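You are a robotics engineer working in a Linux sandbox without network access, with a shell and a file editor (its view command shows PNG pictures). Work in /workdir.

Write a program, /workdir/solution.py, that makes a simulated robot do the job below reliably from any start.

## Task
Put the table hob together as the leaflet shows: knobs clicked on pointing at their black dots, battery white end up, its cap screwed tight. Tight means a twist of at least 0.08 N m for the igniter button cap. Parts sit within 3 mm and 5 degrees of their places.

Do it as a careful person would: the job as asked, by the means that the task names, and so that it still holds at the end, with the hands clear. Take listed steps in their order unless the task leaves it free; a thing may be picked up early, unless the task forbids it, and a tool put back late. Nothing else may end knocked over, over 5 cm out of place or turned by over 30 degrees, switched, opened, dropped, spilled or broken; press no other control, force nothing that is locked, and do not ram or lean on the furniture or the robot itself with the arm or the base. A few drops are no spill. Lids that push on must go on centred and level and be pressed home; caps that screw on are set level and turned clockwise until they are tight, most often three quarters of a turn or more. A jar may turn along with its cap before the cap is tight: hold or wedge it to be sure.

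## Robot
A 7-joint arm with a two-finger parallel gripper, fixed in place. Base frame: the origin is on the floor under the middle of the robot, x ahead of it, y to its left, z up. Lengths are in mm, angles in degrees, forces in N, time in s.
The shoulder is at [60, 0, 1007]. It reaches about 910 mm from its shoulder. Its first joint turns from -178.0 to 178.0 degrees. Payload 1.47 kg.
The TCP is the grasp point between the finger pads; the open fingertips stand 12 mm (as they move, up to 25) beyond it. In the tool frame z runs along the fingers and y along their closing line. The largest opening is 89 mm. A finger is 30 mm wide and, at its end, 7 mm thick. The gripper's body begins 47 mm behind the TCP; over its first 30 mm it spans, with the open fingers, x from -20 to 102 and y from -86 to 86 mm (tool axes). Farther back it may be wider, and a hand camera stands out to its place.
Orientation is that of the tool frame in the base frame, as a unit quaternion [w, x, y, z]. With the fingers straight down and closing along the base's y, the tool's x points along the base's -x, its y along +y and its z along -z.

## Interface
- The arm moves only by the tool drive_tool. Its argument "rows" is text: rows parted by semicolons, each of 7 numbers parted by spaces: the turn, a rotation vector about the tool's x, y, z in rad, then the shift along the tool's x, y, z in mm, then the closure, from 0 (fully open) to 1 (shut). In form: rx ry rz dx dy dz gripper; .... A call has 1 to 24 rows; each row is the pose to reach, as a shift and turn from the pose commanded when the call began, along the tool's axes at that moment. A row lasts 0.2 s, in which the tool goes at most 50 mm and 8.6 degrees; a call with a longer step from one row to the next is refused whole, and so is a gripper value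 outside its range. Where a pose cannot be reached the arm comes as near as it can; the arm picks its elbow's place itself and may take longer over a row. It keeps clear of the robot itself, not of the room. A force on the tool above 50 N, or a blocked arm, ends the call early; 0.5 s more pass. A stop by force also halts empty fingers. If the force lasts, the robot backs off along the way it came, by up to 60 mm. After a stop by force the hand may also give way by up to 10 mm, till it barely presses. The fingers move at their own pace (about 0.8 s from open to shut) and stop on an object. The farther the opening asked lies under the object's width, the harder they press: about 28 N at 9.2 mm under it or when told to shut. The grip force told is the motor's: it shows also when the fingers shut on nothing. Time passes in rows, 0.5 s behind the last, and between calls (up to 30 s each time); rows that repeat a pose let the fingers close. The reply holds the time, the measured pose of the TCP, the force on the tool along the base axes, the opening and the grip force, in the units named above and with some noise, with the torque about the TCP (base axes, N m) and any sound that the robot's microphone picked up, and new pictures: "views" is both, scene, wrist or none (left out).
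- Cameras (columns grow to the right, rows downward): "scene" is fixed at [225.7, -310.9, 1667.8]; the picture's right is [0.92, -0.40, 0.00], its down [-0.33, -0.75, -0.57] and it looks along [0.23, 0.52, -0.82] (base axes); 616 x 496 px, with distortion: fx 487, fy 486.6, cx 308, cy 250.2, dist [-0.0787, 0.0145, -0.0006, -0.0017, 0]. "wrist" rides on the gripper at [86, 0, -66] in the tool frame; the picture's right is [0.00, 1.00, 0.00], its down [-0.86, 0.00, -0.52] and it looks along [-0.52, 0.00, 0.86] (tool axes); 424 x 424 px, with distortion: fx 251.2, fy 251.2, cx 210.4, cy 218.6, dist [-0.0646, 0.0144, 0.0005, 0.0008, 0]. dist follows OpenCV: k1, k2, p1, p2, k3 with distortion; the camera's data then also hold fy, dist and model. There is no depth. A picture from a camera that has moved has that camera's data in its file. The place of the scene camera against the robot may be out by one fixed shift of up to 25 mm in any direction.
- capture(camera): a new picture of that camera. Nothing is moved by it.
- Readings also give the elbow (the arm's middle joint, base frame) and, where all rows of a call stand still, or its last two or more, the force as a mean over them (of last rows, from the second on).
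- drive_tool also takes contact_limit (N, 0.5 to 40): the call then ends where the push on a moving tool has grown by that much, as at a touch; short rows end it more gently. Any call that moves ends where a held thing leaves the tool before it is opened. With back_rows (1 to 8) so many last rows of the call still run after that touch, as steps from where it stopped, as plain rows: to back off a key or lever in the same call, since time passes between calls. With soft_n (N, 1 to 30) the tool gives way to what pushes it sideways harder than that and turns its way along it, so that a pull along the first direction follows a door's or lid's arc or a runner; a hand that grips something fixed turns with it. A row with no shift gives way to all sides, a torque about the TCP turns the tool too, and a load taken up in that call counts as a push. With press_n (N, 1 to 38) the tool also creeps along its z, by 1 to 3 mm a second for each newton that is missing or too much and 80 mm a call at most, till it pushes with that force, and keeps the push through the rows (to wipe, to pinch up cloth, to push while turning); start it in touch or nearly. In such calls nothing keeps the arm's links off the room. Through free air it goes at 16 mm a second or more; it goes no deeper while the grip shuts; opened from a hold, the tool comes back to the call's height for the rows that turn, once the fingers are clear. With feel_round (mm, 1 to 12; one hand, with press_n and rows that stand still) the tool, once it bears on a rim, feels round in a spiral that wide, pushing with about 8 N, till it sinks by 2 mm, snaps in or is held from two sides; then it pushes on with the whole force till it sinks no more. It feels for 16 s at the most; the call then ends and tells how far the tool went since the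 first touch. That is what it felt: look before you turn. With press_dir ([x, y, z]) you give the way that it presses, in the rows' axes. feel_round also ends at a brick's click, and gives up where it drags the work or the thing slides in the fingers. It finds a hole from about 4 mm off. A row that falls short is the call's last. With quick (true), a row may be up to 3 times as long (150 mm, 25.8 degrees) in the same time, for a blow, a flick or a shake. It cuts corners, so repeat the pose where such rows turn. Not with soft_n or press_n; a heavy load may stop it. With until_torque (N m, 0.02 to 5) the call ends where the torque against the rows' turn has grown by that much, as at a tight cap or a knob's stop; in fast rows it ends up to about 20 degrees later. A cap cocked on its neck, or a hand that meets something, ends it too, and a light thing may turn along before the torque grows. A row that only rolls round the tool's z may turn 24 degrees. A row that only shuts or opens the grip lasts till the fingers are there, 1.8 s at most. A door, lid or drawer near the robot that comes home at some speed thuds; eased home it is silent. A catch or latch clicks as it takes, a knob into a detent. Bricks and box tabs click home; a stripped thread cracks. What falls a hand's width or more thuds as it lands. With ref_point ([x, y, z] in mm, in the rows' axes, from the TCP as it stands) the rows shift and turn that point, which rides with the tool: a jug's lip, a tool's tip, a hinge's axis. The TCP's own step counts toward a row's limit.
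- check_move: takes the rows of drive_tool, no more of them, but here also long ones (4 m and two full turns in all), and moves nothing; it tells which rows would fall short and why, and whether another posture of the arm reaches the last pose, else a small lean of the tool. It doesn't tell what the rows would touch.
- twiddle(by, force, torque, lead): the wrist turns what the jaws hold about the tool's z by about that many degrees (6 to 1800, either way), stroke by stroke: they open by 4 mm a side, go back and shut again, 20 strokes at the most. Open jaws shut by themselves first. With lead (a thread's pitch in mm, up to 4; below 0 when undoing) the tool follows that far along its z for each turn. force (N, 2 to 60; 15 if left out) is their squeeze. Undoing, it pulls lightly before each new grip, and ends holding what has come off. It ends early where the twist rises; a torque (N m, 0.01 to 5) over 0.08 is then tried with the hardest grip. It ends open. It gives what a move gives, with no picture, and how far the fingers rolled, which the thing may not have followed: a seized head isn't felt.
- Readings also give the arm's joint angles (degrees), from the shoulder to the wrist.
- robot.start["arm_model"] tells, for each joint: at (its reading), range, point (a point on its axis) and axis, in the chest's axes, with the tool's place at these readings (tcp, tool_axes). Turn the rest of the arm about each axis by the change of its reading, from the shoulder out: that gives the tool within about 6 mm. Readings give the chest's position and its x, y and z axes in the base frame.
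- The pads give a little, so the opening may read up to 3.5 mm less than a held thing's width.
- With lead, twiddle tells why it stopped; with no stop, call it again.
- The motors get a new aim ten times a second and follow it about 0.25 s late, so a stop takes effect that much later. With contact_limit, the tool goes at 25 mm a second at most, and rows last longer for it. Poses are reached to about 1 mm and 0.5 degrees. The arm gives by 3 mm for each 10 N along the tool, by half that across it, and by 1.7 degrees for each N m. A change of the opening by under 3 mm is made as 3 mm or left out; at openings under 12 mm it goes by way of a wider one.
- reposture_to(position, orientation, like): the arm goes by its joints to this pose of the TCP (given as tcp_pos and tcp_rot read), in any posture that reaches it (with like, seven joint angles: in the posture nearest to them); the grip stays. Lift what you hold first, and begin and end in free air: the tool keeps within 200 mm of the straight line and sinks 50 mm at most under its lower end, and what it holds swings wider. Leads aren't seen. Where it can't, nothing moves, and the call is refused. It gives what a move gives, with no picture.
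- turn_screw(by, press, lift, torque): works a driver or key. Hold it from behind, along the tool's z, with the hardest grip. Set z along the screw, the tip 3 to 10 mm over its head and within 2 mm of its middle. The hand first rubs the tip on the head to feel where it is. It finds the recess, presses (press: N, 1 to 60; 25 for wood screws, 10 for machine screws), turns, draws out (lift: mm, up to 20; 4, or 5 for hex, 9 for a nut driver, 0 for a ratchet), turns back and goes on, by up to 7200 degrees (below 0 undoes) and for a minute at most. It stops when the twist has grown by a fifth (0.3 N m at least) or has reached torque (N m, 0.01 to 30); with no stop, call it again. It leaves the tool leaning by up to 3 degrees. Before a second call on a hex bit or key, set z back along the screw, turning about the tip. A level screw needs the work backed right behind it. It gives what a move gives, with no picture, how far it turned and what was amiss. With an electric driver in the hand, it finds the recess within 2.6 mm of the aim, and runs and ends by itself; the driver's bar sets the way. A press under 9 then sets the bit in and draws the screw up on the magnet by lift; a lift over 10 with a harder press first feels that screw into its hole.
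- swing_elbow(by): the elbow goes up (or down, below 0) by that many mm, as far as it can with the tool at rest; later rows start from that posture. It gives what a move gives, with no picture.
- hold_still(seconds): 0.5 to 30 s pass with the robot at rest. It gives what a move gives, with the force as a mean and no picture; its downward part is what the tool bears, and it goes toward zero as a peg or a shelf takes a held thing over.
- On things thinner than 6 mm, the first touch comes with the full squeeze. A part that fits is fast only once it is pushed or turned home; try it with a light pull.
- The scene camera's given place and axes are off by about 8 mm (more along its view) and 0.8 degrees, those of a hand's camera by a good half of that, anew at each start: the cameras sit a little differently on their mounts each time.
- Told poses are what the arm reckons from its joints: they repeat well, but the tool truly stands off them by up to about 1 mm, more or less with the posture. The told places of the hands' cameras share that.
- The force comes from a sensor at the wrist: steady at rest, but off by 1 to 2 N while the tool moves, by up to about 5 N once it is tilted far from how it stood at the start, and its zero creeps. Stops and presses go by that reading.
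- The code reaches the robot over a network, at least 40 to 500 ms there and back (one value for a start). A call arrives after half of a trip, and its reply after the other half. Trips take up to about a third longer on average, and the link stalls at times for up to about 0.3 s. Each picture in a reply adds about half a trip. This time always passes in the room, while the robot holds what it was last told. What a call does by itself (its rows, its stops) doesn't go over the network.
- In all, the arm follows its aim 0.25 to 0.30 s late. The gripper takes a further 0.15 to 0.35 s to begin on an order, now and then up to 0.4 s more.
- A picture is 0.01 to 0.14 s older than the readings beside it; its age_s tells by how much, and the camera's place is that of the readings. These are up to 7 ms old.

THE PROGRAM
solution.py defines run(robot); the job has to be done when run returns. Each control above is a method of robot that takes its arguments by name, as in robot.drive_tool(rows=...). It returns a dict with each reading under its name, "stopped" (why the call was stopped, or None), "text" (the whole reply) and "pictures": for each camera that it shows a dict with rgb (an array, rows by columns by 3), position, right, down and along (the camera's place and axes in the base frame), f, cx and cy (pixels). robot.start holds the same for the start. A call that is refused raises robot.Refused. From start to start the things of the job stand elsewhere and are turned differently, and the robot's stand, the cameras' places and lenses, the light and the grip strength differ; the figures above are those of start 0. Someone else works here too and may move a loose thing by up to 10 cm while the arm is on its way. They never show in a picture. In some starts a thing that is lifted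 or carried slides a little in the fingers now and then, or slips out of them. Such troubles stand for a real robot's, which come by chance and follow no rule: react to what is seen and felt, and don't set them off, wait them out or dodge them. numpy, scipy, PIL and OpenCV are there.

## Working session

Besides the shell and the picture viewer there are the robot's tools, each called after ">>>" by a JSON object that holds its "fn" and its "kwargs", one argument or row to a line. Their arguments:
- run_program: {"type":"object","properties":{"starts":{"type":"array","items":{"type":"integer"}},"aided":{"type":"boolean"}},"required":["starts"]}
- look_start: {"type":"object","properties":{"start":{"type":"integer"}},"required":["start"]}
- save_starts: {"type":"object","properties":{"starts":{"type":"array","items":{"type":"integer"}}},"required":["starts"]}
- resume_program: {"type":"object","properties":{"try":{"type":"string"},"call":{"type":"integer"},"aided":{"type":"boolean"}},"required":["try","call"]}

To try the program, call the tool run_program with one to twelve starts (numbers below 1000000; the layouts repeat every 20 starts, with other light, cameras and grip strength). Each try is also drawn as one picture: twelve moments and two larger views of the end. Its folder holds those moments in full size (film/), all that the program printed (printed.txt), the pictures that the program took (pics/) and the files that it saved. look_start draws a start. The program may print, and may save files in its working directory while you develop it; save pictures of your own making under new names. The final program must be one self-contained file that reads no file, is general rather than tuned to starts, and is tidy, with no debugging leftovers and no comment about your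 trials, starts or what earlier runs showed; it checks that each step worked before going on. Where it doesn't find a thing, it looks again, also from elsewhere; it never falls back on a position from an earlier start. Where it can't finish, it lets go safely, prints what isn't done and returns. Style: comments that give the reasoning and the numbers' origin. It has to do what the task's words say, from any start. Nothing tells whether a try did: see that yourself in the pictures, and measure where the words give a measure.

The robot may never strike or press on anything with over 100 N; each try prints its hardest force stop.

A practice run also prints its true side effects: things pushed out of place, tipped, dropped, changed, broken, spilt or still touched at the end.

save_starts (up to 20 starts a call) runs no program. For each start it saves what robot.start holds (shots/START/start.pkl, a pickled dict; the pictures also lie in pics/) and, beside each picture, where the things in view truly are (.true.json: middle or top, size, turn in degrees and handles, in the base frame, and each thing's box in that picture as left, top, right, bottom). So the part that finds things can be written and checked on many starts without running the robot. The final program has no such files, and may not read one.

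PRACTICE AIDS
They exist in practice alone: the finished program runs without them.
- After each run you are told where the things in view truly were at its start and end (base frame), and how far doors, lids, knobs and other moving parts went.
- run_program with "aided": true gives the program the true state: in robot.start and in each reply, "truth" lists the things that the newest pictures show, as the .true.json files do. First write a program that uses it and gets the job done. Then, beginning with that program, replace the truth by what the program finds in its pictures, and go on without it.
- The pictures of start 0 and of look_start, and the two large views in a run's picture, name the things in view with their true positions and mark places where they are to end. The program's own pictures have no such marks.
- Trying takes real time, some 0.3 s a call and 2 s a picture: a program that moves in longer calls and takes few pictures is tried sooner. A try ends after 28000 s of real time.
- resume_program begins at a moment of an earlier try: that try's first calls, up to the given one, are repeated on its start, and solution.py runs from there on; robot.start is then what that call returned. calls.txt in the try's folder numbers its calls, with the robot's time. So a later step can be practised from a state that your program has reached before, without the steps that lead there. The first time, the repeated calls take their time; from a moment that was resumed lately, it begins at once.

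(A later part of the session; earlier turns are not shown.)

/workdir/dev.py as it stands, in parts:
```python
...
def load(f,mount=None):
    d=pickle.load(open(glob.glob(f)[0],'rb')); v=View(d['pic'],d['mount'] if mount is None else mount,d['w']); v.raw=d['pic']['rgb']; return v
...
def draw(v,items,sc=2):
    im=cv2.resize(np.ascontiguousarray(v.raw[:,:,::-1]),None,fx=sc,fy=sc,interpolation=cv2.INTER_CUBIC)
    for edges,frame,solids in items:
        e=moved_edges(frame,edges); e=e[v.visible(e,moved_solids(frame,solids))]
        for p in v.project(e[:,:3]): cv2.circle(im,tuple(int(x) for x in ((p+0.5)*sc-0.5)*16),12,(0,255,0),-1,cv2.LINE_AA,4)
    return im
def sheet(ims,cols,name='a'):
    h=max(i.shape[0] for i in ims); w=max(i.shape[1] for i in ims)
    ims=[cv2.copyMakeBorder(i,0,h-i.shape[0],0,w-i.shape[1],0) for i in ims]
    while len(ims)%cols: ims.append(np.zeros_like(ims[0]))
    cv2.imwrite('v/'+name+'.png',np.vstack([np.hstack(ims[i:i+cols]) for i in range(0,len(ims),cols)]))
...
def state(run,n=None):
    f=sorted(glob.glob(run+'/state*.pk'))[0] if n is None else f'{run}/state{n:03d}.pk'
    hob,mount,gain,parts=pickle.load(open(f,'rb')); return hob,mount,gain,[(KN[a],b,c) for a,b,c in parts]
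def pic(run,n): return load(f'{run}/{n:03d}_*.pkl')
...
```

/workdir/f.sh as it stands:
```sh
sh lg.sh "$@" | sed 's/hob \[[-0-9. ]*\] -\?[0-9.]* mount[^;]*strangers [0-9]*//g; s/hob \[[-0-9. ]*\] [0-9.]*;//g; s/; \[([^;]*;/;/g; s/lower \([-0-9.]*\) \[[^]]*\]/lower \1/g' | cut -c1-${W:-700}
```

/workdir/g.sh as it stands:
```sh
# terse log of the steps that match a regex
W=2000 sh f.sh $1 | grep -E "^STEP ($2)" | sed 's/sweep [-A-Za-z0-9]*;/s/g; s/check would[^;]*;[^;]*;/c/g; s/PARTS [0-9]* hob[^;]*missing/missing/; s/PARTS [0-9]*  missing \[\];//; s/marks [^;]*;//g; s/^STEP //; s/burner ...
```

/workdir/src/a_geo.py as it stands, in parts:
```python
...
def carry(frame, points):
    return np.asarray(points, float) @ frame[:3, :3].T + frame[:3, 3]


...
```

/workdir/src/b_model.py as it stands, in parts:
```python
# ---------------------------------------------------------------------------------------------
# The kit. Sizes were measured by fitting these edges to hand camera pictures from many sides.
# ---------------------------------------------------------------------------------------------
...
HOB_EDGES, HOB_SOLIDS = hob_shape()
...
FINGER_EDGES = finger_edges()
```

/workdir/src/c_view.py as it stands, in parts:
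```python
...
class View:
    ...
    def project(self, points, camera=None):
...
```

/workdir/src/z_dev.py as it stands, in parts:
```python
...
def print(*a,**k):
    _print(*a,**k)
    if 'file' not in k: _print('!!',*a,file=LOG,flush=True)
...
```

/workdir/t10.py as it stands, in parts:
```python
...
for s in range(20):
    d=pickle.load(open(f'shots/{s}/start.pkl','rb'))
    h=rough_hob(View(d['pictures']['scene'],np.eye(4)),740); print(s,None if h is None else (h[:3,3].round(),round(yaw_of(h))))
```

```bash
cd /workdir; ls runs/027_start47 runs/027_start47/pics; cat runs/027_start47/log.txt; cat runs/027_start47/calls.txt | cut -c1-200; W=900 sh g.sh 027_start42 "right drip dish [012]|left drip"
```

```text
runs/027_start47:
001_find_hob.pkl
002_find_hob.pkl
003_find_hob.pkl
004_find_hob.pkl
calls.txt
film
film.png
log.txt
pics
printed.txt
solution.py

runs/027_start47/pics:
000_scene.json
000_scene.png
000_wrist.json
000_wrist.png
005_wrist.json
005_wrist.png
008_wrist.json
008_wrist.png
010_wrist.json
010_wrist.png
013_wrist.json
013_wrist.png
CWD /workdir/runs/027_start47 47
[1] [2] [3] [4] !! Stopped: the hob was not found
!! Not done: left drip dish, right drip dish, large burner head, small burner head, large burner cap, small burner cap, left pan support, right pan support, left knob, right knob, battery, igniter button cap
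WALL 19 cpu 0 {'drive_tool': (6, 15), 'capture': (4, 4)} 17:20:05
1 1.0 s drive_tool
2 6.5 s drive_tool
3 7.9 s drive_tool
4 8.0 s capture
5 12.0 s drive_tool
6 12.1 s capture
7 16.8 s drive_tool
8 16.9 s capture
9 19.9 s drive_tool
10 20.1 s capture
left drip dish 0 32.0;plan 11.2 [(-4, 9, 504), (-4, 9, 582)] 0 0;[11] look [2.5 0.7 0.] 0.87 60 89;gripped 4.3 0 9;[12] held [-2.1 -2.1 1.6 -0.2 -0.1 0.] 0.9;[13] held [0 0 0 0 0 -0.] 0.92;lower 9.1 True;lower 8.8 True;[14] held [-8.7 -0.9 3.1 -1.3 2.2 0.] 0.4;set [0.4 8.9 0.1 0.];[15] held [-1.4 -0.5 0.7 -0.7 4.2 -0.] 0.88;[16] held [-0.2 0.2 -0.3 0 0.1 -0.] 0.92;lower 9.2 True;lower 3.5 True;lower 4.0 True;[17] held [-4.3 1.6 0.8 3.5 -1.3 -0.] 0.68;set [4.4 4.3 3.5 0.];[18] held [-7.1 -2.1 -6.6 -5. 12.2 1.2] 0.57;[19] held [1.8 -1.1 3.3 -1.7 -0.6 0.] 0.93;[20] held [0.3 -0.5 0.9 -0.5 0 0.] 0.93;lower 0.7 True;[21] confirm [1.3 0.] 0.87 0
right drip dish 0 98.7;plan 11.2 [(5, 9, 437), (-5, 9, 557)] 0 0;[22] look [0.7 -1.4 0.] 0.83 60 89;gripped 4.1 0 9;[23] held [-2.7 -0.5 1.6 -0.1 -0.1 0.] 0.77;[24] held [0 0.1 -0.1 0 0 0.] 0.76;lower 7.3 True;lower 5.5 True;lower 2.0 True;lower 2.0 True;[25] held [-1.7 1.3 3.3 0.7 -0.8 0.] 0.53;set [2.7 5.3 1.3 0.];[26] held [0 -1.4 -1.9 -0.5 4.1 -0.] 0.8;[27] held [0 0.2 -0.7 0.3 0.9 -0.] 0.82;[28] held [0 0.1 -0.1 0 0.1 0.] 0.82;lower 7.2 True;lower 4.6 True;lower 2.1 True;lower 3.2 True;[29] held [-1.9 0.5 5.9 3.9 4.7 1.5] 0.82;set [2.4 9. 5.9 0.];[30] held [0.5 -0.7 -5.2 -3.4 0 0.] 0.91;[31] held [0.1 -0.1 -0.1 -0.3 0 -0.] 0.92;[32] held [0 0 0 0 0 -0.] 0.9;lower 7.8 True;lower 6.3 True;lower 6.1 True;[33] held [-1.4 0.4 2.4 2.3 2.2 -0.] 0.95;set [1.9 8.8 3.3 0.];!! right drip dish: it does not go into its place
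right drip dish 1 161.8;lower 1.2 True;lower 1.3 True;plan 11.2 [(5, 9, 444), (-5, 9, 557)] 0 0;[43] look [0.7 -1.5 0.] 0.85 60 89;gripped 4.3 0 9;[44] held [-1.8 -1.6 1.2 -0.7 0 -0.] 0.8;[45] held [0 0 -0.1 0 0 0.] 0.83;lower 2.6 True;lower 2.7 True;[46] held [-3.6 2.2 -0.7 0.4 -0.8 -0.] 0.54;set [5. 1.7 0.8 0.];[47] held [1.9 -2.3 2.2 0.1 5. 0.7] 0.88;[48] held [0 0 -0.1 -0.1 0.1 0.] 0.8;lower 3.7 True;lower 3.2 True;[49] held [-2. 0 1.6 0.9 3.2 0.7] 0.88;set [2.7 4.7 3.6 0.];[50] held [0.7 -0.4 -1.1 -1.3 -0.2 -0.] 0.87;[51] held [0 0.1 -0.1 0 0 0.] 0.88;lower 5.6 True;lower 1.9 True;lower 2.1 True;[52] held [-3.2 2.5 -0.3 1.3 -1. 0.] 0.56;set [3.9 1.9 1.7 0.];!! right drip dish: it does not go into its place
right drip dish 2 261.7;lower 1.8 True;lower 1.6 True;plan 11.2 [(5, 9, 452), (-5, 9, 557)] 0 0;[62] look [0.8 -1.2 0.] 0.84 60 89;gripped 4.3 0 9;[63] held [-0.7 -1.1 1.5 -0.1 -0.1 0.] 0.75;[64] held [0 0 0.1 0.1 -0.1 -0.] 0.79;lower 1.5 True;lower 1.9 True;[65] held [-3.8 -0.1 7.3 0.1 2.5 0.7] 0.69;set [5.3 9.4 2.8 0.];[66] held [2.9 -0.1 -6.1 0.3 0.9 0.] 0.86;[67] held [0 0 -0.1 0 0 0.] 0.83;[68] held [0 0 -0.1 0 0 -0.] 0.84;lower 5.9 True;lower 4.0 True;lower 3.9 True;[69] held [-2.3 0.2 4.6 2.9 5.6 1.4] 0.89;set [2.6 8.3 6.2 0.];[70] held [0.5 -0.3 -2.4 -1.9 0 0.] 0.9;[71] held [0 -0.1 0 -0.1 0 -0.] 0.85;[72] held [0 0 0 -0.1 0 -0.] 0.86;lower 7.2 True;lower 5.1 True;lower 2.6 True;lower 2.7 True;[73] held [-2. -0.1 4.9 2.9 4.6 0.7] 0.95;set [2.8 7.7 5.5 0.];!! right drip dish: it does not go into its place
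```

```bash
cd /workdir; python sm.py 027 | cut -c1-300
```

```text
027_start40 OK ['808 cpu 16'] strokes 1092 1 ['[0.11, 0.08, 0.13, 0.09, 0.19, 0.12, 0.12, 0.1, 0.09, 0.11, 0.19, 0.23]']
  small burner head 0 136.6: confirm [0.4 3.3] 0.8 3
  left pan support 0 241.9: held [-1.7 -1.6 -2.9 -2.3 2.2 -0.1] 0.99
  right knob 0 345.5: set [0.8 10.2 0.2 0.1]; feel stopped in row 3: it sank and bears again, or is held from two si
027_start42 FAIL ['1358 cpu 99'] strokes 0 0 []
  left drip dish 0 32.0: [11] look [2.5 0.7 0.] 0.87 60 89; [14] held [-8.7 -0.9 3.1 -1.3 2.2 0.] 0.4; set [0.4 8.9 0.1 0.]; [15] held [-1.4 -0.5 0.7 -0.7 4.2 -0.] 0.88; [17] held [-4.3 1.6 0.8 3.5 -1.3 -0.] 0.68; set [4.4 4.3 3.5 0.]; [18] held [-7.1 -2.1 -6.6 -5. 12.2 1.2] 0.57; [19] held [1.8 -1.
  right drip dish 0 98.7: [23] held [-2.7 -0.5 1.6 -0.1 -0.1 0.] 0.77; [25] held [-1.7 1.3 3.3 0.7 -0.8 0.] 0.53; set [2.7 5.3 1.3 0.]; [26] held [0. -1.4 -1.9 -0.5 4.1 -0.] 0.8; [29] held [-1.9 0.5 5.9 3.9 4.7 1.5] 0.82; set [2.4 9. 5.9 0.]; [30] held [0.5 -0.7 -5.2 -3.4 0. 0.] 0.91; set [1.9 8.8 3
  right drip dish 1 161.8: [46] held [-3.6 2.2 -0.7 0.4 -0.8 -0.] 0.54; set [5. 1.7 0.8 0.]; [47] held [1.9 -2.3 2.2 0.1 5. 0.7] 0.88; [49] held [-2. -0. 1.6 0.9 3.2 0.7] 0.88; set [2.7 4.7 3.6 0.]; [52] held [-3.2 2.5 -0.3 1.3 -1. 0.] 0.56; set [3.9 1.9 1.7 0.]; !! right drip dish: it does not go i
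  right drip dish 2 261.7: [65] held [-3.8 -0.1 7.3 0.1 2.5 0.7] 0.69; set [5.3 9.4 2.8 0.]; [66] held [2.9 -0.1 -6.1 0.3 0.9 0.] 0.86; [69] held [-2.3 0.2 4.6 2.9 5.6 1.4] 0.89; set [2.6 8.3 6.2 0.]; [73] held [-2. -0.1 4.9 2.9 4.6 0.7] 0.95; set [2.8 7.7 5.5 0.]; !! right drip dish: it does not go
  right drip dish 3 377.1: [86] held [-2.2 0.5 4.9 3.3 5.2 1.5] 0.89; set [2.5 7.9 5.9 0.]; [87] held [0.2 0.1 -5. -2.1 -0.8 0.] 0.71; [88] held [0.4 -0.7 1. -0.8 0.3 -0.] 0.59; set [2.7 2.4 1.7 0.]; [94] held [-3.9 1.1 3.1 -0. -0. -0.] 0.77; set [4.8 5. 0.3 0.]; !! right drip dish: it does not go i
  right drip dish 4 482.5: [105] held [-2.6 -0.7 1.9 0.2 -0. -0.] 0.8; [107] held [-1.9 0.4 4.3 2.8 5. 1.4] 0.88; set [2.2 7.5 5.6 0.]; [108] held [0.4 -0.7 -3.3 -2.5 -0.1 -0.] 0.88; [111] held [-1.5 0.3 4.7 2.4 1. -0.] 0.61; set [3. 6.5 2.7 0.]; [112] held [0.3 -0.5 -3.9 -2.1 2.4 0.] 0.88; set [1.3
  right drip dish 5 595.3: [125] held [-3.7 -0.7 1.8 0.2 0.1 -0.] 0.77; [127] held [-3.4 0.9 6.2 1.5 -0.4 0.] 0.6; set [4.1 8.6 1.5 0.]; [128] held [1.8 -1. -5.7 -1.2 4.5 0.5] 0.83; [131] held [-2.1 0.3 4.6 3.2 4.3 0.7] 0.89; set [3.2 7.3 5.2 0.]; [132] held [0.7 -0.6 -3.8 -2.8 0.2 0.3] 0.91; [135] 
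  right drip dish 6 707.9: [146] held [-3.1 -0.7 1.8 -0. 0.1 0.] 0.75; [148] held [-2.1 0.5 3.9 3.1 5.1 1.5] 0.92; set [2.5 7.7 5.9 0.]; [149] held [0.2 -0.5 -3.1 -2.4 0.3 0.] 0.84; [152] held [-2.5 0.5 3.1 2.7 5.8 1.4] 0.92; set [2.4 7.9 6.3 0.]; [154] held [-4.7 0.6 1.5 1.5 5.3 0.6] 0.95; set [4.1
  right drip dish 7 822.4: [165] held [-2.9 -0.5 1.7 -0.2 0. 0.] 0.79; [168] held [-2.1 0.6 5.1 4.1 5.2 1.6] 0.89; set [3. 8.5 6.6 0.]; [169] held [0.4 -0.9 -4.3 -3.6 0.3 -0.] 0.9; [171] held [-2.2 0.5 3.2 2.8 4.2 0.7] 0.92; set [3.6 6.9 5.1 0.]; [174] held [-2.7 0.7 3.5 3.3 3.7 0.7] 0.95; set [3.8 
  right drip dish 8 935.9: [185] held [-2.9 -1. 1.6 -0.1 -0.1 0.] 0.8; [188] held [-0.7 0.6 0.5 -2.2 -2.2 0.] 0.47; set [1.3 3.1 0.3 0.]; [189] held [-1.9 -0. 1.1 0.7 5.2 0.7] 0.86; [191] held [-2.5 0.4 2.4 2.2 5.1 0.7] 0.95; set [2.5 6.8 5.3 0.]; [194] held [-4.4 0.7 3.1 2.8 4.7 0.7] 0.96; set [4.6
  right drip dish 9 1052.5: [205] held [-3.1 -0.7 1.7 -0.2 -0. 0.] 0.75; [208] held [-1.9 0.6 4.7 3.8 4.3 0.8] 0.89; set [2.3 7. 5.4 0.]; [209] held [0.3 -0.8 -4.3 -3.6 0.2 0.] 0.87; [212] held [-1.6 -0.3 5. 2.2 3.1 0.] 0.66; set [2.8 7.8 3.7 0.]; [213] held [0. 0.2 -2.9 -0.8 1.7 -0.] 0.91; [215] he
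027_start43 OK ['930 cpu 55'] strokes 1079 1 ['[0.23, 0.22]']
  small burner cap 0 238.7: [27] look [4.2 3.3 0.] 0.67 60 89; gripped 43.7 107 38
  small burner cap 1 290.5: gripped 43.7 120 32
027_start45 OK ['706 cpu 16'] strokes 1079 1 ['[0.12, 0.1, 0.26, 0.2]']
  left knob 0 289.4: set [1.1 10.1 0.2 0.2]; feel stopped in row 3: it sank and bears again, or is held from two si
027_start46 OK ['811 cpu 19'] strokes 1087 1 ['[0.14, 0.24, 0.19]']
  right drip dish 0 89.0: [15] held [-0.9 0. -3.7 -0.7 0.5 0.] 0.79
  large burner head 0 125.2: held [0.2 -0. -5.6 0.2 0.5 0.1] 0.68
  left knob 0 329.2: HEARD thud 350.4; SLIP at [364.0, 266.2, 867.1] 350.4; !! left knob: it slipped out
  review 0 0: confirm [0.3 2.7] 0.78 3
027_start47 FAIL ['19 cpu 0'] strokes 0 0 []

027_start49 OK ['902 cpu 31'] strokes 1088 1 ['[0.08, 0.09, 0.09, 0.07, 0.11, 0.11, 0.25, 0.23]']
  right drip dish 0 74.4: !! right drip dish: the fingers closed to 0 mm, not on the part
  right knob 0 381.8: SLIP at [404.8, 488.3, 776.3] 403.1; gripped 14.0 120 20; !! right knob: the fingers closed to 14 mm, not on the part
  right knob 1 403.1: gripped 37.2 80 20
027_start53 OK ['764 cpu 16'] strokes 1077 1 ['[0.17, 0.35]']
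  left pan support 0 287.8: held [-1.5 -1.8 -4.8 -2.9 3.1 -0.1] 0.99
027_start55 OK ['666 cpu 16'] strokes 1074 1 ['[0.15, 0.15, 0.26]']

027_start56 OK ['808 cpu 16'] strokes 1080 1 ['[0.08, 0.09, 0.19, 0.12, 0.14, 0.09, 0.1, -0.03, 0.18, 0.21]']
  left pan support 0 258.3: gripped 6.1 45 20
  left knob 0 328.8: set [0.8 10.1 0.3 0.1]; feel stopped in row 3: it sank and bears again, or is held from two si
027_start58 OK ['803 cpu 24'] strokes 1096 1 ['[0.32, 0.3]']
  large burner head 0 115.8: !! large burner head: the fingers closed to 0 mm, not on the part
027_start59 OK ['690 cpu 15'] strokes 1079 1 ['[0.14, 0.12, 0.1, 0.27, 0.3]']
  small burner head 0 134.2: held [-0.7 0.1 -5.9 0. -0. -1.4] 0.54; held [0.2 0. -0.7 0.1 0.1 0.1] 0.58
  right knob 0 329.2: held [1. 0.2 -4.4 -0. 0.2 0.1] 0.89
  review 0 0: confirm [0.5 0.1] 0.58 3
```

```bash
cd /workdir; python - <<'E'
from dev import *
ims=[cv2.imread(f'runs/027_start47/pics/{n}.png') for n in ('000_scene','000_wrist','005_wrist','008_wrist','010_wrist','013_wrist')]
sheet(ims,3,'a')
E
python - <<'E'
from dev import *
run='runs/027_start42'
print(sorted(glob.glob(run+'/0[12]*.pkl')))
ims=[cv2.resize(pic(run,n).raw[:,:,::-1],None,fx=1.5,fy=1.5,interpolation=cv2.INTER_CUBIC) for n in (11,13,14,22,24,25)]
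sheet(ims,3,'b')
E
grep -E "PARTS|ROOM" runs/027_start42/log.txt | head -3
```

```text
['runs/027_start42/010_tour.pkl', 'runs/027_start42/011_pick.pkl', 'runs/027_start42/012_check_grip.pkl', 'runs/027_start42/013_check_grip.pkl', 'runs/027_start42/014_check_grip.pkl', 'runs/027_start42/015_check_grip.pkl', 'runs/027_start42/016_check_grip.pkl', 'runs/027_start42/017_check_grip.pkl', 'runs/027_start42/018_check_grip.pkl', 'runs/027_start42/019_check_grip.pkl', 'runs/027_start42/020_check_grip.pkl', 'runs/027_start42/021_finish.pkl', 'runs/027_start42/022_pick.pkl', 'runs/027_start42/023_check_grip.pkl', 'runs/027_start42/024_check_grip.pkl', 'runs/027_start42/025_check_grip.pkl', 'runs/027_start42/026_check_grip.pkl', 'runs/027_start42/027_check_grip.pkl', 'runs/027_start42/028_check_grip.pkl', 'runs/027_start42/029_check_grip.pkl']
[1] PARTS 10 hob [655.5  99.2 745.1] -90.0 mount [ 0.7 10.9 -3.5  0.1 -0.   0.4] sides (-400.0, 400.0) strangers 0 missing []
ROOM (np.float64(-387.0), np.float64(540.0)) 6 [-195.  136.    2.] [231. 208.   2.] 1488
PARTS 42 hob [655.5  99.2 745.1] -90.0 mount [ 0.7 10.9 -3.5  0.1 -0.   0.4] sides (np.float64(-387.0), np.float64(540.0)) strangers 6 missing []
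```

View /workdir/v/a.png

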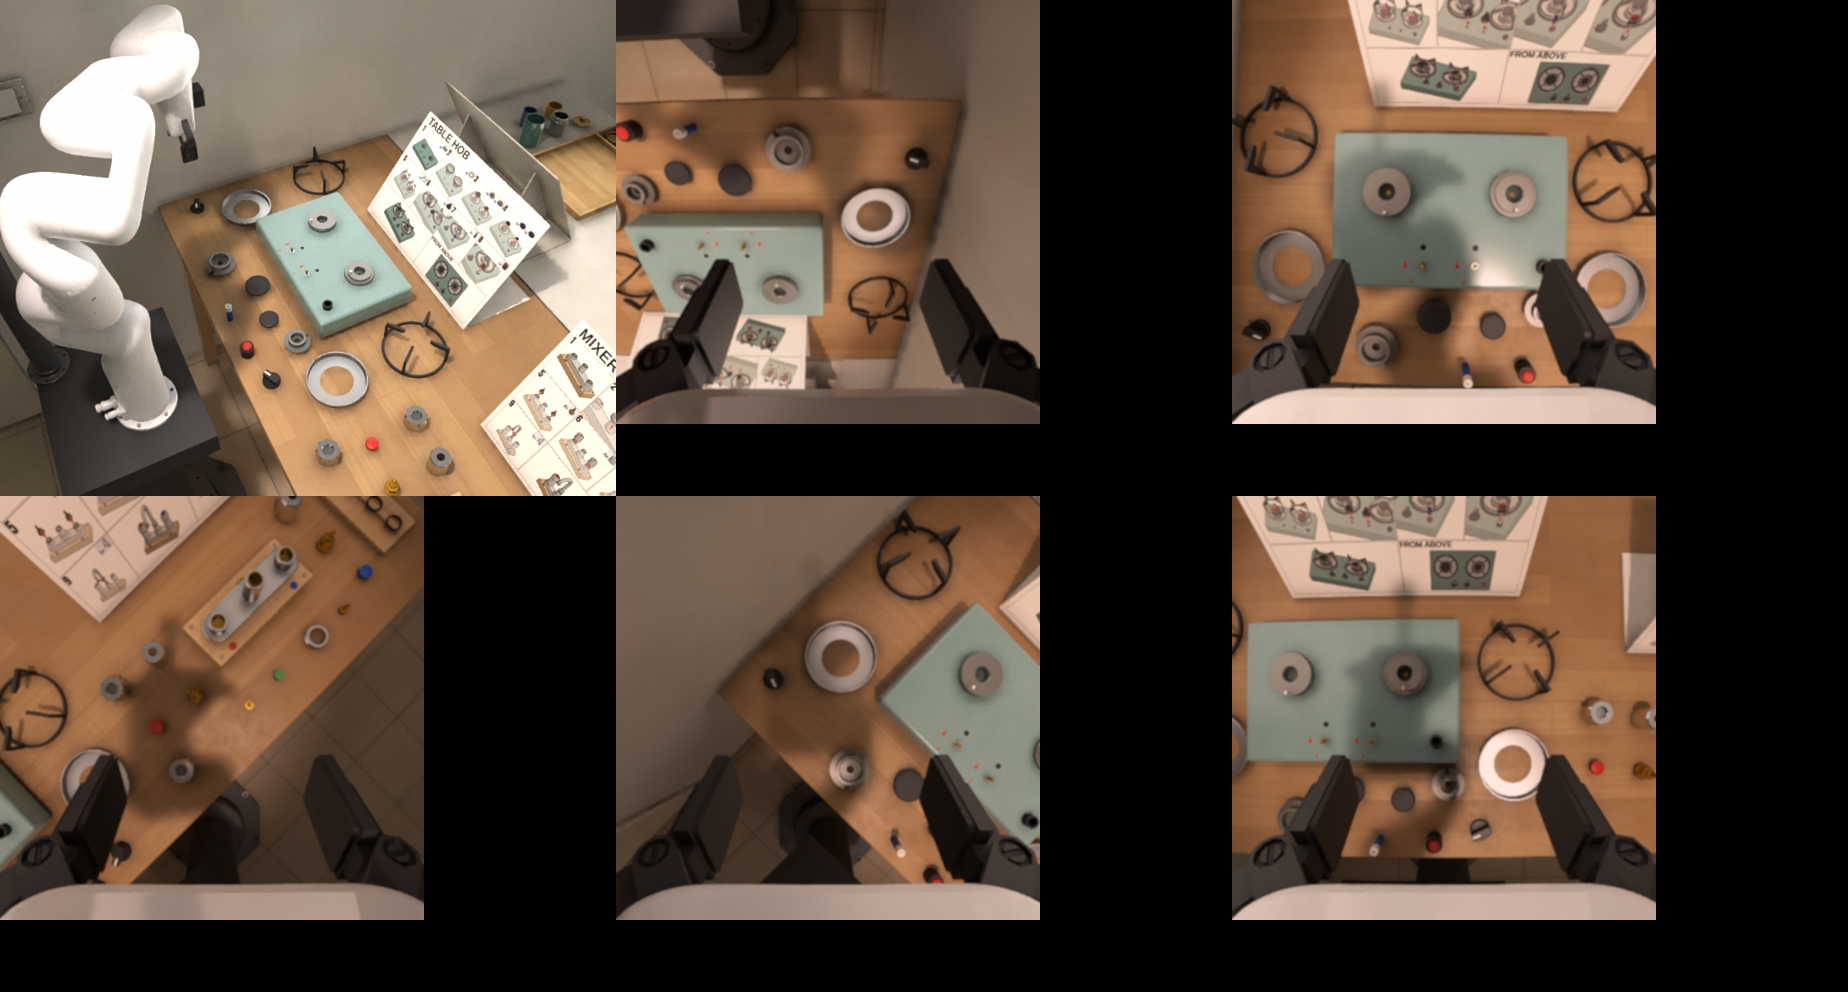

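View /workdir/v/b.png

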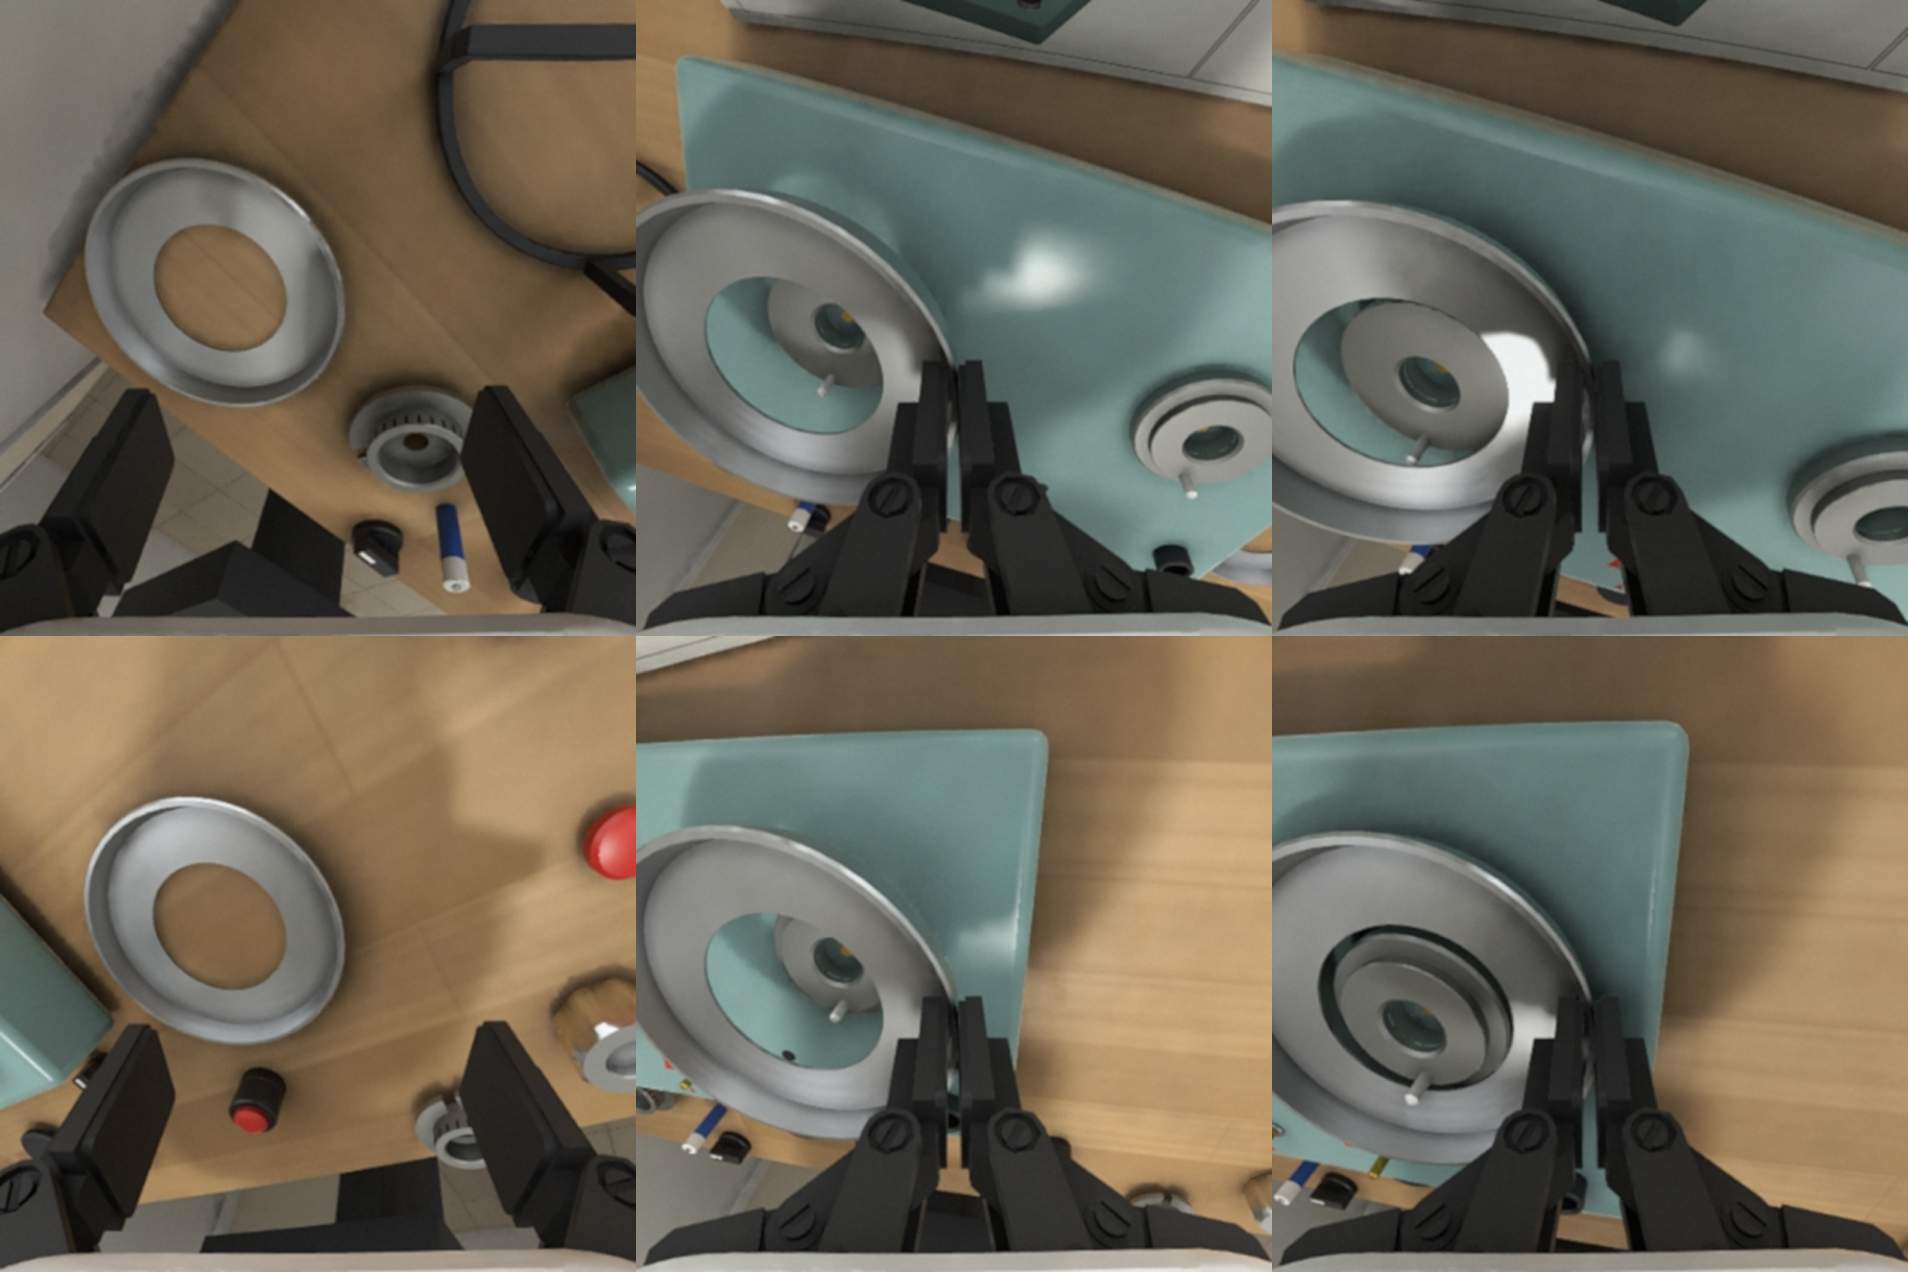

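```bash
cd /workdir; grep -h "PARTS 1[01] " runs/0[12]*/log.txt | sed 's/.*hob//; s/sides.*//' | sort -u | awk '{print}' | head -70; cat > t39.py <<'E'
from dev import *
run='runs/027_start42'
views=[pic(run,n) for n in range(1,11)]
hob,mount,gain,parts=state(run)
for v in views: v.camera=v.told@mount
ims=[]
for v in (views[0],views[4],views[8]):
    ims.append(draw(v,[(HOB_EDGES,hob,HOB_SOLIDS)],2))
    for p in v.project(carry(v.tool,FINGER_EDGES[:,:3])): cv2.circle(ims[-1],tuple(int(x) for x in ((p+0.5)*2-0.5)*16),12,(0,0,255),-1,cv2.LINE_AA,4)
    v.camera=v.told
    for p in v.project(carry(v.tool,FINGER_EDGES[:,:3])): cv2.circle(ims[-1],tuple(int(x) for x in ((p+0.5)*2-0.5)*16),12,(255,255,0),-1,cv2.LINE_AA,4)
sheet(ims[:2],2)
E
python t39.py
```

```text
 [ 5.549e+02 -6.000e-01  7.390e+02] -90.1 mount [ -4.6   4.4 -10.7  -0.3   0.3   0.2] 
 [ 5.549e+02 -6.000e-01  7.390e+02] -90.1 mount [ -4.6   4.4 -10.7  -0.3   0.4   0.2] 
 [ 5.549e+02 -6.000e-01  7.391e+02] -90.1 mount [ -4.6   4.4 -10.7  -0.3   0.3   0.2] 
 [ 5.554e+02 -4.000e-01  7.397e+02] -90.0 mount [-3.6 -2.3  4.4  0.3  0.4 -0. ] 
 [ 569.4 -357.3  739.9] -135.0 mount [-4.9  0.1 -8.2  0.2 -0.1  0. ] 
 [ 569.4 -357.5  739.7] -135.0 mount [-4.5 -3.4  8.9 -0.3  0.1 -0.4] 
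 [5.546e+02 5.000e-01 7.390e+02] -90.0 mount [-3.5 -0.4 -1.7 -0.2 -0.1  0.5] 
 [553.8  49.7 739.4] -90.0 mount [-0.3 -0.8  5.  -0.2  0.1  0.5] 
 [554.1 100.1 739.5] -89.8 mount [-2.5 -0.4  2.4 -0.4 -0.   0.1] 
 [554.7 149.8 739.5] -90.0 mount [ 0.4 -0.5 -3.1 -0.5  0.1 -0. ] 
 [554.8 100.6 739.2] -89.9 mount [-1.6  0.6 -2.4 -0.2 -0.1  0.3] 
 [554.9  50.  739.4] -90.0 mount [ 1.3  1.6 -5.1  0.2 -0.2 -0. ] 
 [555.   50.4 739.7] -90.0 mount [ 0.5  3.8 -0.4  0.  -0.  -0.1] 
 [555.   50.5 739.7] -89.9 mount [ 1.  -2.4 -2.1  0.3 -0.5 -0.6] 
 [555.   50.6 739.5] -89.9 mount [ 1.  -2.4 -2.1  0.3 -0.5 -0.6] 
 [555.  150.5 739.6] -89.9 mount [-0.7 -1.7 -6.5 -0.1 -0.2 -0.2] 
 [555.1  49.7 739.7] -90.0 mount [ 1.6 -0.2 13.6 -0.5  0.6  0.5] 
 [555.1  99.4 739.4] -90.0 mount [-1.8 -1.  -7.1 -0.1  0.1 -0.1] 
 [555.1 149.7 739.2] -90.1 mount [-2.1  0.2 -5.3 -0.3  0.2 -0.1] 
 [555.2  49.6 739.3] -90.0 mount [-0.5  1.6 -7.9 -0.   0.1 -0. ] 
 [555.2  49.9 739.6] -90.0 mount [ 1.5  0.9  5.  -0.5  0.1 -0.1] 
 [555.2 100.  739.7] -90.0 mount [ 1.5 -1.5  3.3 -0.2  0.6 -0.3] 
 [555.2 149.8 739.6] -90.1 mount [-7.6  1.4 -2.9 -0.3  0.5 -0.1] 
 [555.2 149.9 739.5] -90.1 mount [-7.5  1.4 -2.9 -0.3  0.5 -0.1] 
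 [555.2 149.9 739.7] -90.1 mount [ 1.1  3.7 -3.9  0.2  0.4  0.3] 
 [555.2 150.1 739.4] -90.0 mount [-7.5  1.5 -2.9 -0.3  0.5 -0.2] 
 [555.2 150.3 739.6] -89.9 mount [-1.6  0.1  0.7 -0.   0.1 -0.1] 
 [555.3  99.9 739.5] -90.0 mount [ 1.5 -1.5  3.2 -0.2  0.6 -0.3] 
 [555.3 149.8 739.4] -89.9 mount [-0.2  1.7  1.8 -0.1 -0.5  0.5] 
 [555.3 150.1 739.6] -90.0 mount [ 0.7  2.3 -7.  -0.1  0.1  0.1] 
 [555.3 150.1 739.7] -90.0 mount [ 0.7  2.3 -7.  -0.1  0.1  0.1] 
 [555.4 149.  740.1] -90.0 mount [ 0.4 -3.6  9.1  0.3 -0.3 -0.6] 
 [555.4 149.5 739.4] -90.1 mount [ -2.8   1.3 -10.8   0.1   0.   -0. ] 
 [555.4 149.6 739.5] -90.0 mount [ -2.8   1.2 -10.8   0.1   0.   -0. ] 
 [555.4 150.1 739.6] -90.0 mount [ 0.7  2.3 -6.9 -0.1  0.1  0.1] 
 [555.4 199.3 740.1] -90.0 mount [ 1.2 -0.8  2.5  0.6  0.4  0.3] 
 [555.4 199.6 740.5] -90.0 mount [ 4.5 -4.6 -4.1 -0.4 -0.   0. ] 
 [555.5 149.6 739.6] -90.1 mount [ -2.7   1.3 -10.8   0.1  -0.   -0. ] 
 [555.6   1.1 740.1] -89.9 mount [4.  0.3 1.5 0.5 0.3 0.3] 
 [555.7 199.3 740.2] -90.0 mount [ 1.2 -0.8  2.5  0.6  0.4  0.3] 
 [555.9  99.6 739.8] -90.0 mount [ 1.5 -4.8  2.1  0.   0.3  0.1] 
 [555.9  99.7 739.8] -90.1 mount [ 1.5 -4.8  2.1  0.   0.3  0.1] 
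 [556.   99.6 739.8] -90.1 mount [ 1.5 -4.8  2.1  0.   0.3  0.1] 
 [556.4 150.4 740.3] -90.1 mount [-0.2  4.6  1.1  0.1 -0.3 -0. ] 
 [604.5 149.9 739.4] -90.0 mount [-2.5 -2.9 -3.5  0.3  0.1  0.2] 
 [605.4 201.1 739.6] -90.0 mount [-5.2  0.1  0.4 -0.  -0.1  0.2] 
 [605.6 149.4 739.1] -90.1 mount [ 1.1 -1.6  6.6  0.3  0.5  0.4] 
 [605.6 149.6 739.9] -90.1 mount [ 1.2  3.3 -2.8 -0.2 -0.1 -0.6] 
 [605.6 200.5 740.7] -90.0 mount [ 2.1 -0.1 -0.2 -0.2  0.3 -0.3] 
 [606.6 200.  741.4] -90.1 mount [-2.3  3.9 -2.1  0.1  0.2  0.2] 
 [606.6 200.1 741.4] -90.1 mount [-2.4  3.9 -2.2  0.1  0.2  0.2] 
 [654.3  48.4 738.8] -90.1 mount [ -2.8   2.9 -10.4   0.2  -0.1  -0.1] 
 [654.7 149.8 740.1] -90.0 mount [-1.1 -3.4 -0.4  0.   0.1 -0.1] 
 [654.8  99.2 739.2] -90.0 mount [-7.4  5.4 -5.4 -0.4  0.  -0.1] 
 [654.9 148.9 740.2] -90.0 mount [ 3.2 -2.7  9.8 -0.   0.1 -0.1] 
 [655.   50.1 739.7] -90.1 mount [2.1 5.1 1.3 0.1 0.1 0.1] 
 [655.  149.  738.9] -90.1 mount [ 0.4 -1.7 -1.3 -0.5 -0.  -0.2] 
 [655.1  49.8 739.8] -90.0 mount [ 4.8 -2.2 -3.2 -0.3 -0.2 -0.2] 
 [655.1 149.8 739.8] -90.0 mount [ 0.4 -0.3 -0.3  0.6 -0.4 -0.5] 
 [655.5  99.2 745.1] -90.0 mount [ 0.7 10.9 -3.5  0.1 -0.   0.4] 
 [655.6  99.5 740. ] -90.0 mount [-0.2 -0.9 14.1 -0.1  0.1 -0.5] 
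 [655.6  99.6 740. ] -90.0 mount [-0.2 -0.9 14.  -0.1  0.1 -0.5] 
 [655.7  99.4 739.1] -90.1 mount [-0.9  4.8 -4.2 -0.7 -0.1 -0.1] 
 [655.8 149.8 740.3] -90.0 mount [ 0.9 -0.6  2.1  0.   0.2 -0.4] 
 [656.6 148.7 740.3] -90.1 mount [-0.2  1.1  8.3  0.3 -0.  -0.2] 
 [656.7 148.7 740.3] -90.1 mount [-0.2  1.   8.4  0.3 -0.  -0.2] 
 [704.8 101.1 739.5] -90.0 mount [ 0.3 -4.2 10.9  0.7  0.1  0. ] 
 [705.2  99.5 739.7] -90.0 mount [ 0.8 -2.   7.7 -0.2 -0.2  0.3] 
```

View /workdir/v/a.png

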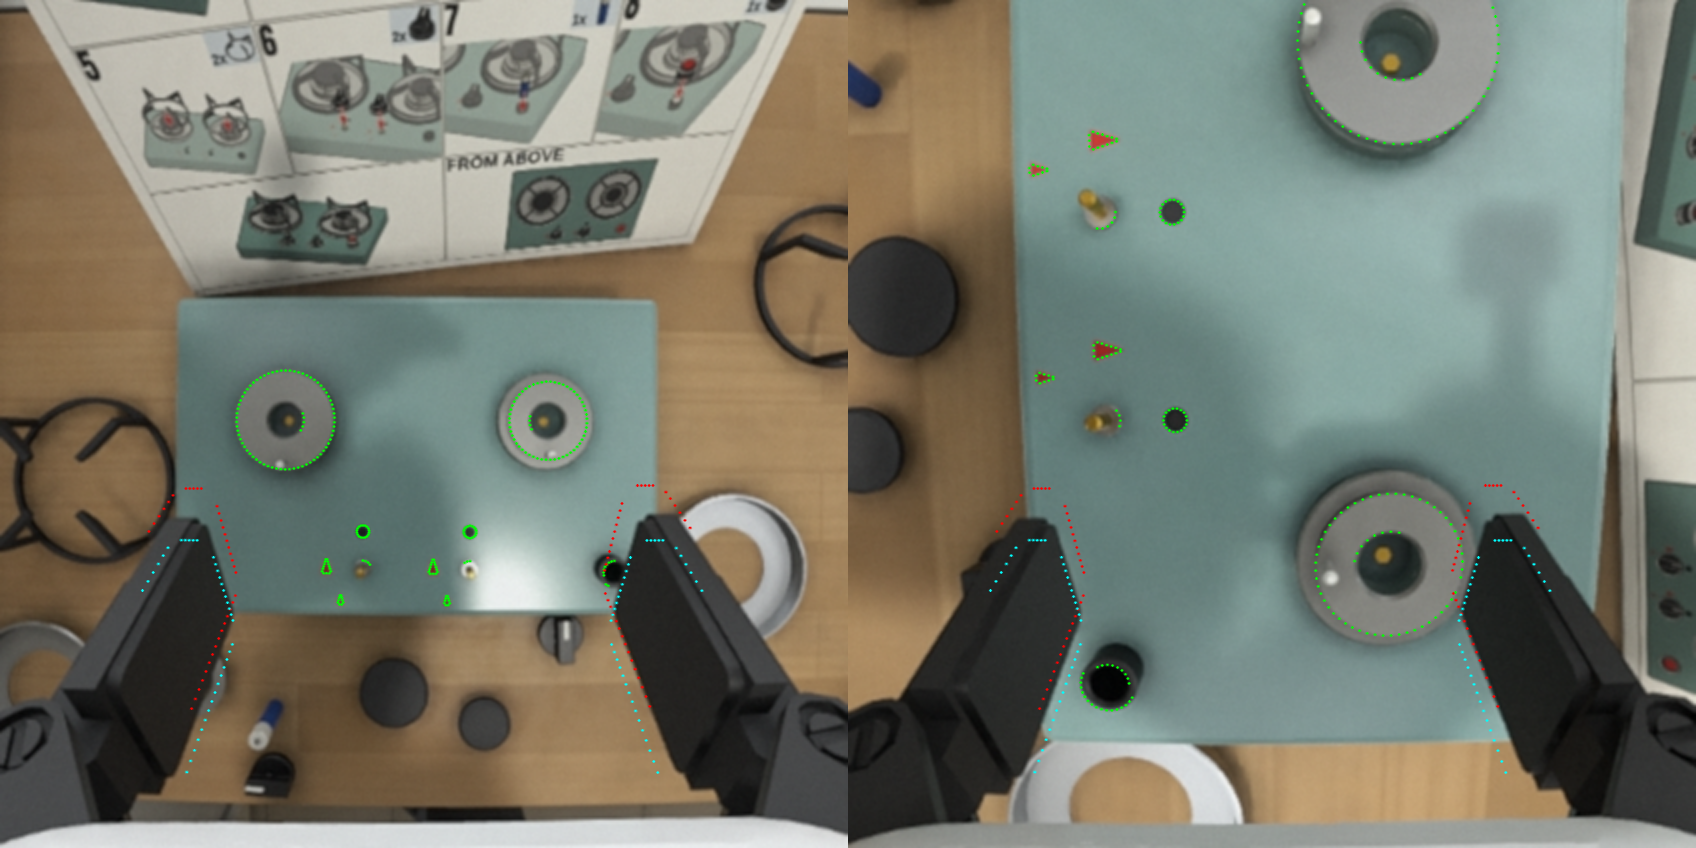

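>>> {"fn": "save_starts", "kwargs": {
  "starts": [900,901,902,903,904,905,906,907,908,909,910,911,912,913,914,915,916,917,918,919]
}}

```text
shots/900: start.pkl, pics/000_scene.true.json, pics/000_wrist.true.json
shots/901: start.pkl, pics/000_scene.true.json, pics/000_wrist.true.json
shots/902: start.pkl, pics/000_scene.true.json, pics/000_wrist.true.json
shots/903: start.pkl, pics/000_scene.true.json, pics/000_wrist.true.json
shots/904: start.pkl, pics/000_scene.true.json, pics/000_wrist.true.json
shots/905: start.pkl, pics/000_scene.true.json, pics/000_wrist.true.json
shots/906: start.pkl, pics/000_scene.true.json, pics/000_wrist.true.json
shots/907: start.pkl, pics/000_scene.true.json, pics/000_wrist.true.json
shots/908: start.pkl, pics/000_scene.true.json, pics/000_wrist.true.json
shots/909: start.pkl, pics/000_scene.true.json, pics/000_wrist.true.json
shots/910: start.pkl, pics/000_scene.true.json, pics/000_wrist.true.json
shots/911: start.pkl, pics/000_scene.true.json, pics/000_wrist.true.json
shots/912: start.pkl, pics/000_scene.true.json, pics/000_wrist.true.json
shots/913: start.pkl, pics/000_scene.true.json, pics/000_wrist.true.json
shots/914: start.pkl, pics/000_scene.true.json, pics/000_wrist.true.json
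shots/915: start.pkl, pics/000_scene.true.json, pics/000_wrist.true.json
shots/916: start.pkl, pics/000_scene.true.json, pics/000_wrist.true.json
shots/917: start.pkl, pics/000_scene.true.json, pics/000_wrist.true.json
shots/918: start.pkl, pics/000_scene.true.json, pics/000_wrist.true.json
shots/919: start.pkl, pics/000_scene.true.json, pics/000_wrist.true.json
```

>>> {"fn": "save_starts", "kwargs": {
  "starts": [920,921,922,923,924,925,926,927,928,929,930,931,932,933,934,935,936,937,938,939]
}}

```text
shots/920: start.pkl, pics/000_scene.true.json, pics/000_wrist.true.json
shots/921: start.pkl, pics/000_scene.true.json, pics/000_wrist.true.json
shots/922: start.pkl, pics/000_scene.true.json, pics/000_wrist.true.json
shots/923: start.pkl, pics/000_scene.true.json, pics/000_wrist.true.json
shots/924: start.pkl, pics/000_scene.true.json, pics/000_wrist.true.json
shots/925: start.pkl, pics/000_scene.true.json, pics/000_wrist.true.json
shots/926: start.pkl, pics/000_scene.true.json, pics/000_wrist.true.json
shots/927: start.pkl, pics/000_scene.true.json, pics/000_wrist.true.json
shots/928: start.pkl, pics/000_scene.true.json, pics/000_wrist.true.json
shots/929: start.pkl, pics/000_scene.true.json, pics/000_wrist.true.json
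shots/930: start.pkl, pics/000_scene.true.json, pics/000_wrist.true.json
shots/931: start.pkl, pics/000_scene.true.json, pics/000_wrist.true.json
shots/932: start.pkl, pics/000_scene.true.json, pics/000_wrist.true.json
shots/933: start.pkl, pics/000_scene.true.json, pics/000_wrist.true.json
shots/934: start.pkl, pics/000_scene.true.json, pics/000_wrist.true.json
shots/935: start.pkl, pics/000_scene.true.json, pics/000_wrist.true.json
shots/936: start.pkl, pics/000_scene.true.json, pics/000_wrist.true.json
shots/937: start.pkl, pics/000_scene.true.json, pics/000_wrist.true.json
shots/938: start.pkl, pics/000_scene.true.json, pics/000_wrist.true.json
shots/939: start.pkl, pics/000_scene.true.json, pics/000_wrist.true.json
```

>>> {"fn": "save_starts", "kwargs": {
  "starts": [940,941,942,943,944,945,946,947,948,949,950,951,952,953,954,955,956,957,958,959]
}}

```text
shots/940: start.pkl, pics/000_scene.true.json, pics/000_wrist.true.json
shots/941: start.pkl, pics/000_scene.true.json, pics/000_wrist.true.json
shots/942: start.pkl, pics/000_scene.true.json, pics/000_wrist.true.json
shots/943: start.pkl, pics/000_scene.true.json, pics/000_wrist.true.json
shots/944: start.pkl, pics/000_scene.true.json, pics/000_wrist.true.json
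shots/945: start.pkl, pics/000_scene.true.json, pics/000_wrist.true.json
shots/946: start.pkl, pics/000_scene.true.json, pics/000_wrist.true.json
shots/947: start.pkl, pics/000_scene.true.json, pics/000_wrist.true.json
shots/948: start.pkl, pics/000_scene.true.json, pics/000_wrist.true.json
shots/949: start.pkl, pics/000_scene.true.json, pics/000_wrist.true.json
shots/950: start.pkl, pics/000_scene.true.json, pics/000_wrist.true.json
shots/951: start.pkl, pics/000_scene.true.json, pics/000_wrist.true.json
shots/952: start.pkl, pics/000_scene.true.json, pics/000_wrist.true.json
shots/953: start.pkl, pics/000_scene.true.json, pics/000_wrist.true.json
shots/954: start.pkl, pics/000_scene.true.json, pics/000_wrist.true.json
shots/955: start.pkl, pics/000_scene.true.json, pics/000_wrist.true.json
shots/956: start.pkl, pics/000_scene.true.json, pics/000_wrist.true.json
shots/957: start.pkl, pics/000_scene.true.json, pics/000_wrist.true.json
shots/958: start.pkl, pics/000_scene.true.json, pics/000_wrist.true.json
shots/959: start.pkl, pics/000_scene.true.json, pics/000_wrist.true.json
```

```bash
cd /workdir; cat > t40.py <<'E'
from dev import *
import os
ims=[];ims2=[]
for s in range(900,960):
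    st=pickle.load(open(f'shots/{s}/start.pkl','rb'))
    for cam,L in (('wrist',ims),('scene',ims2)):
        im=cv2.resize(np.ascontiguousarray(st['pictures'][cam]['rgb'][:,:,::-1]),(180,180) if cam=='wrist' else (186,150),interpolation=cv2.INTER_AREA)
        cv2.putText(im,str(s),(2,12),0,0.45,(0,255,255),1); L.append(im)
sheet(ims,10,'a'); sheet(ims2,10,'b')
G=[]
seen=set()
for r in sorted(glob.glob('runs/*')):
    s=r.split('start')[1]
    if s in seen or not glob.glob(r+'/state*.pk'): continue
    seen.add(s); G.append(state(r)[2])
G=np.array(G); print(len(G),G.mean(0),G.std(0),G.min(0),G.max(0)); print(np.sort(G[:,1]/G[:,0]).round(2)); print(np.sort(G[:,2]/G[:,1]).round(2))
E
python t40.py
```

```text
52 [0.97930866 0.9926101  1.0320961 ] [0.03477861 0.00964872 0.03552371] [0.9181124  0.9706014  0.94693774] [1.0700419 1.0147115 1.1015887]
[0.92 0.93 0.93 0.94 0.95 0.96 0.97 0.98 0.98 0.98 0.98 0.98 0.99 0.99
 1.   1.   1.   1.01 1.01 1.01 1.01 1.01 1.01 1.01 1.02 1.02 1.02 1.02
 1.02 1.02 1.03 1.03 1.03 1.03 1.03 1.03 1.03 1.04 1.04 1.04 1.04 1.04
 1.05 1.05 1.06 1.06 1.06 1.07 1.07 1.08 1.09 1.09]
[0.94 0.95 0.97 0.98 0.99 0.99 0.99 1.   1.   1.   1.   1.01 1.01 1.01
 1.02 1.02 1.03 1.03 1.03 1.03 1.04 1.04 1.04 1.04 1.04 1.04 1.05 1.05
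 1.05 1.05 1.05 1.06 1.06 1.06 1.06 1.06 1.06 1.06 1.07 1.07 1.07 1.07
 1.07 1.08 1.08 1.08 1.08 1.08 1.09 1.09 1.1  1.11]
```

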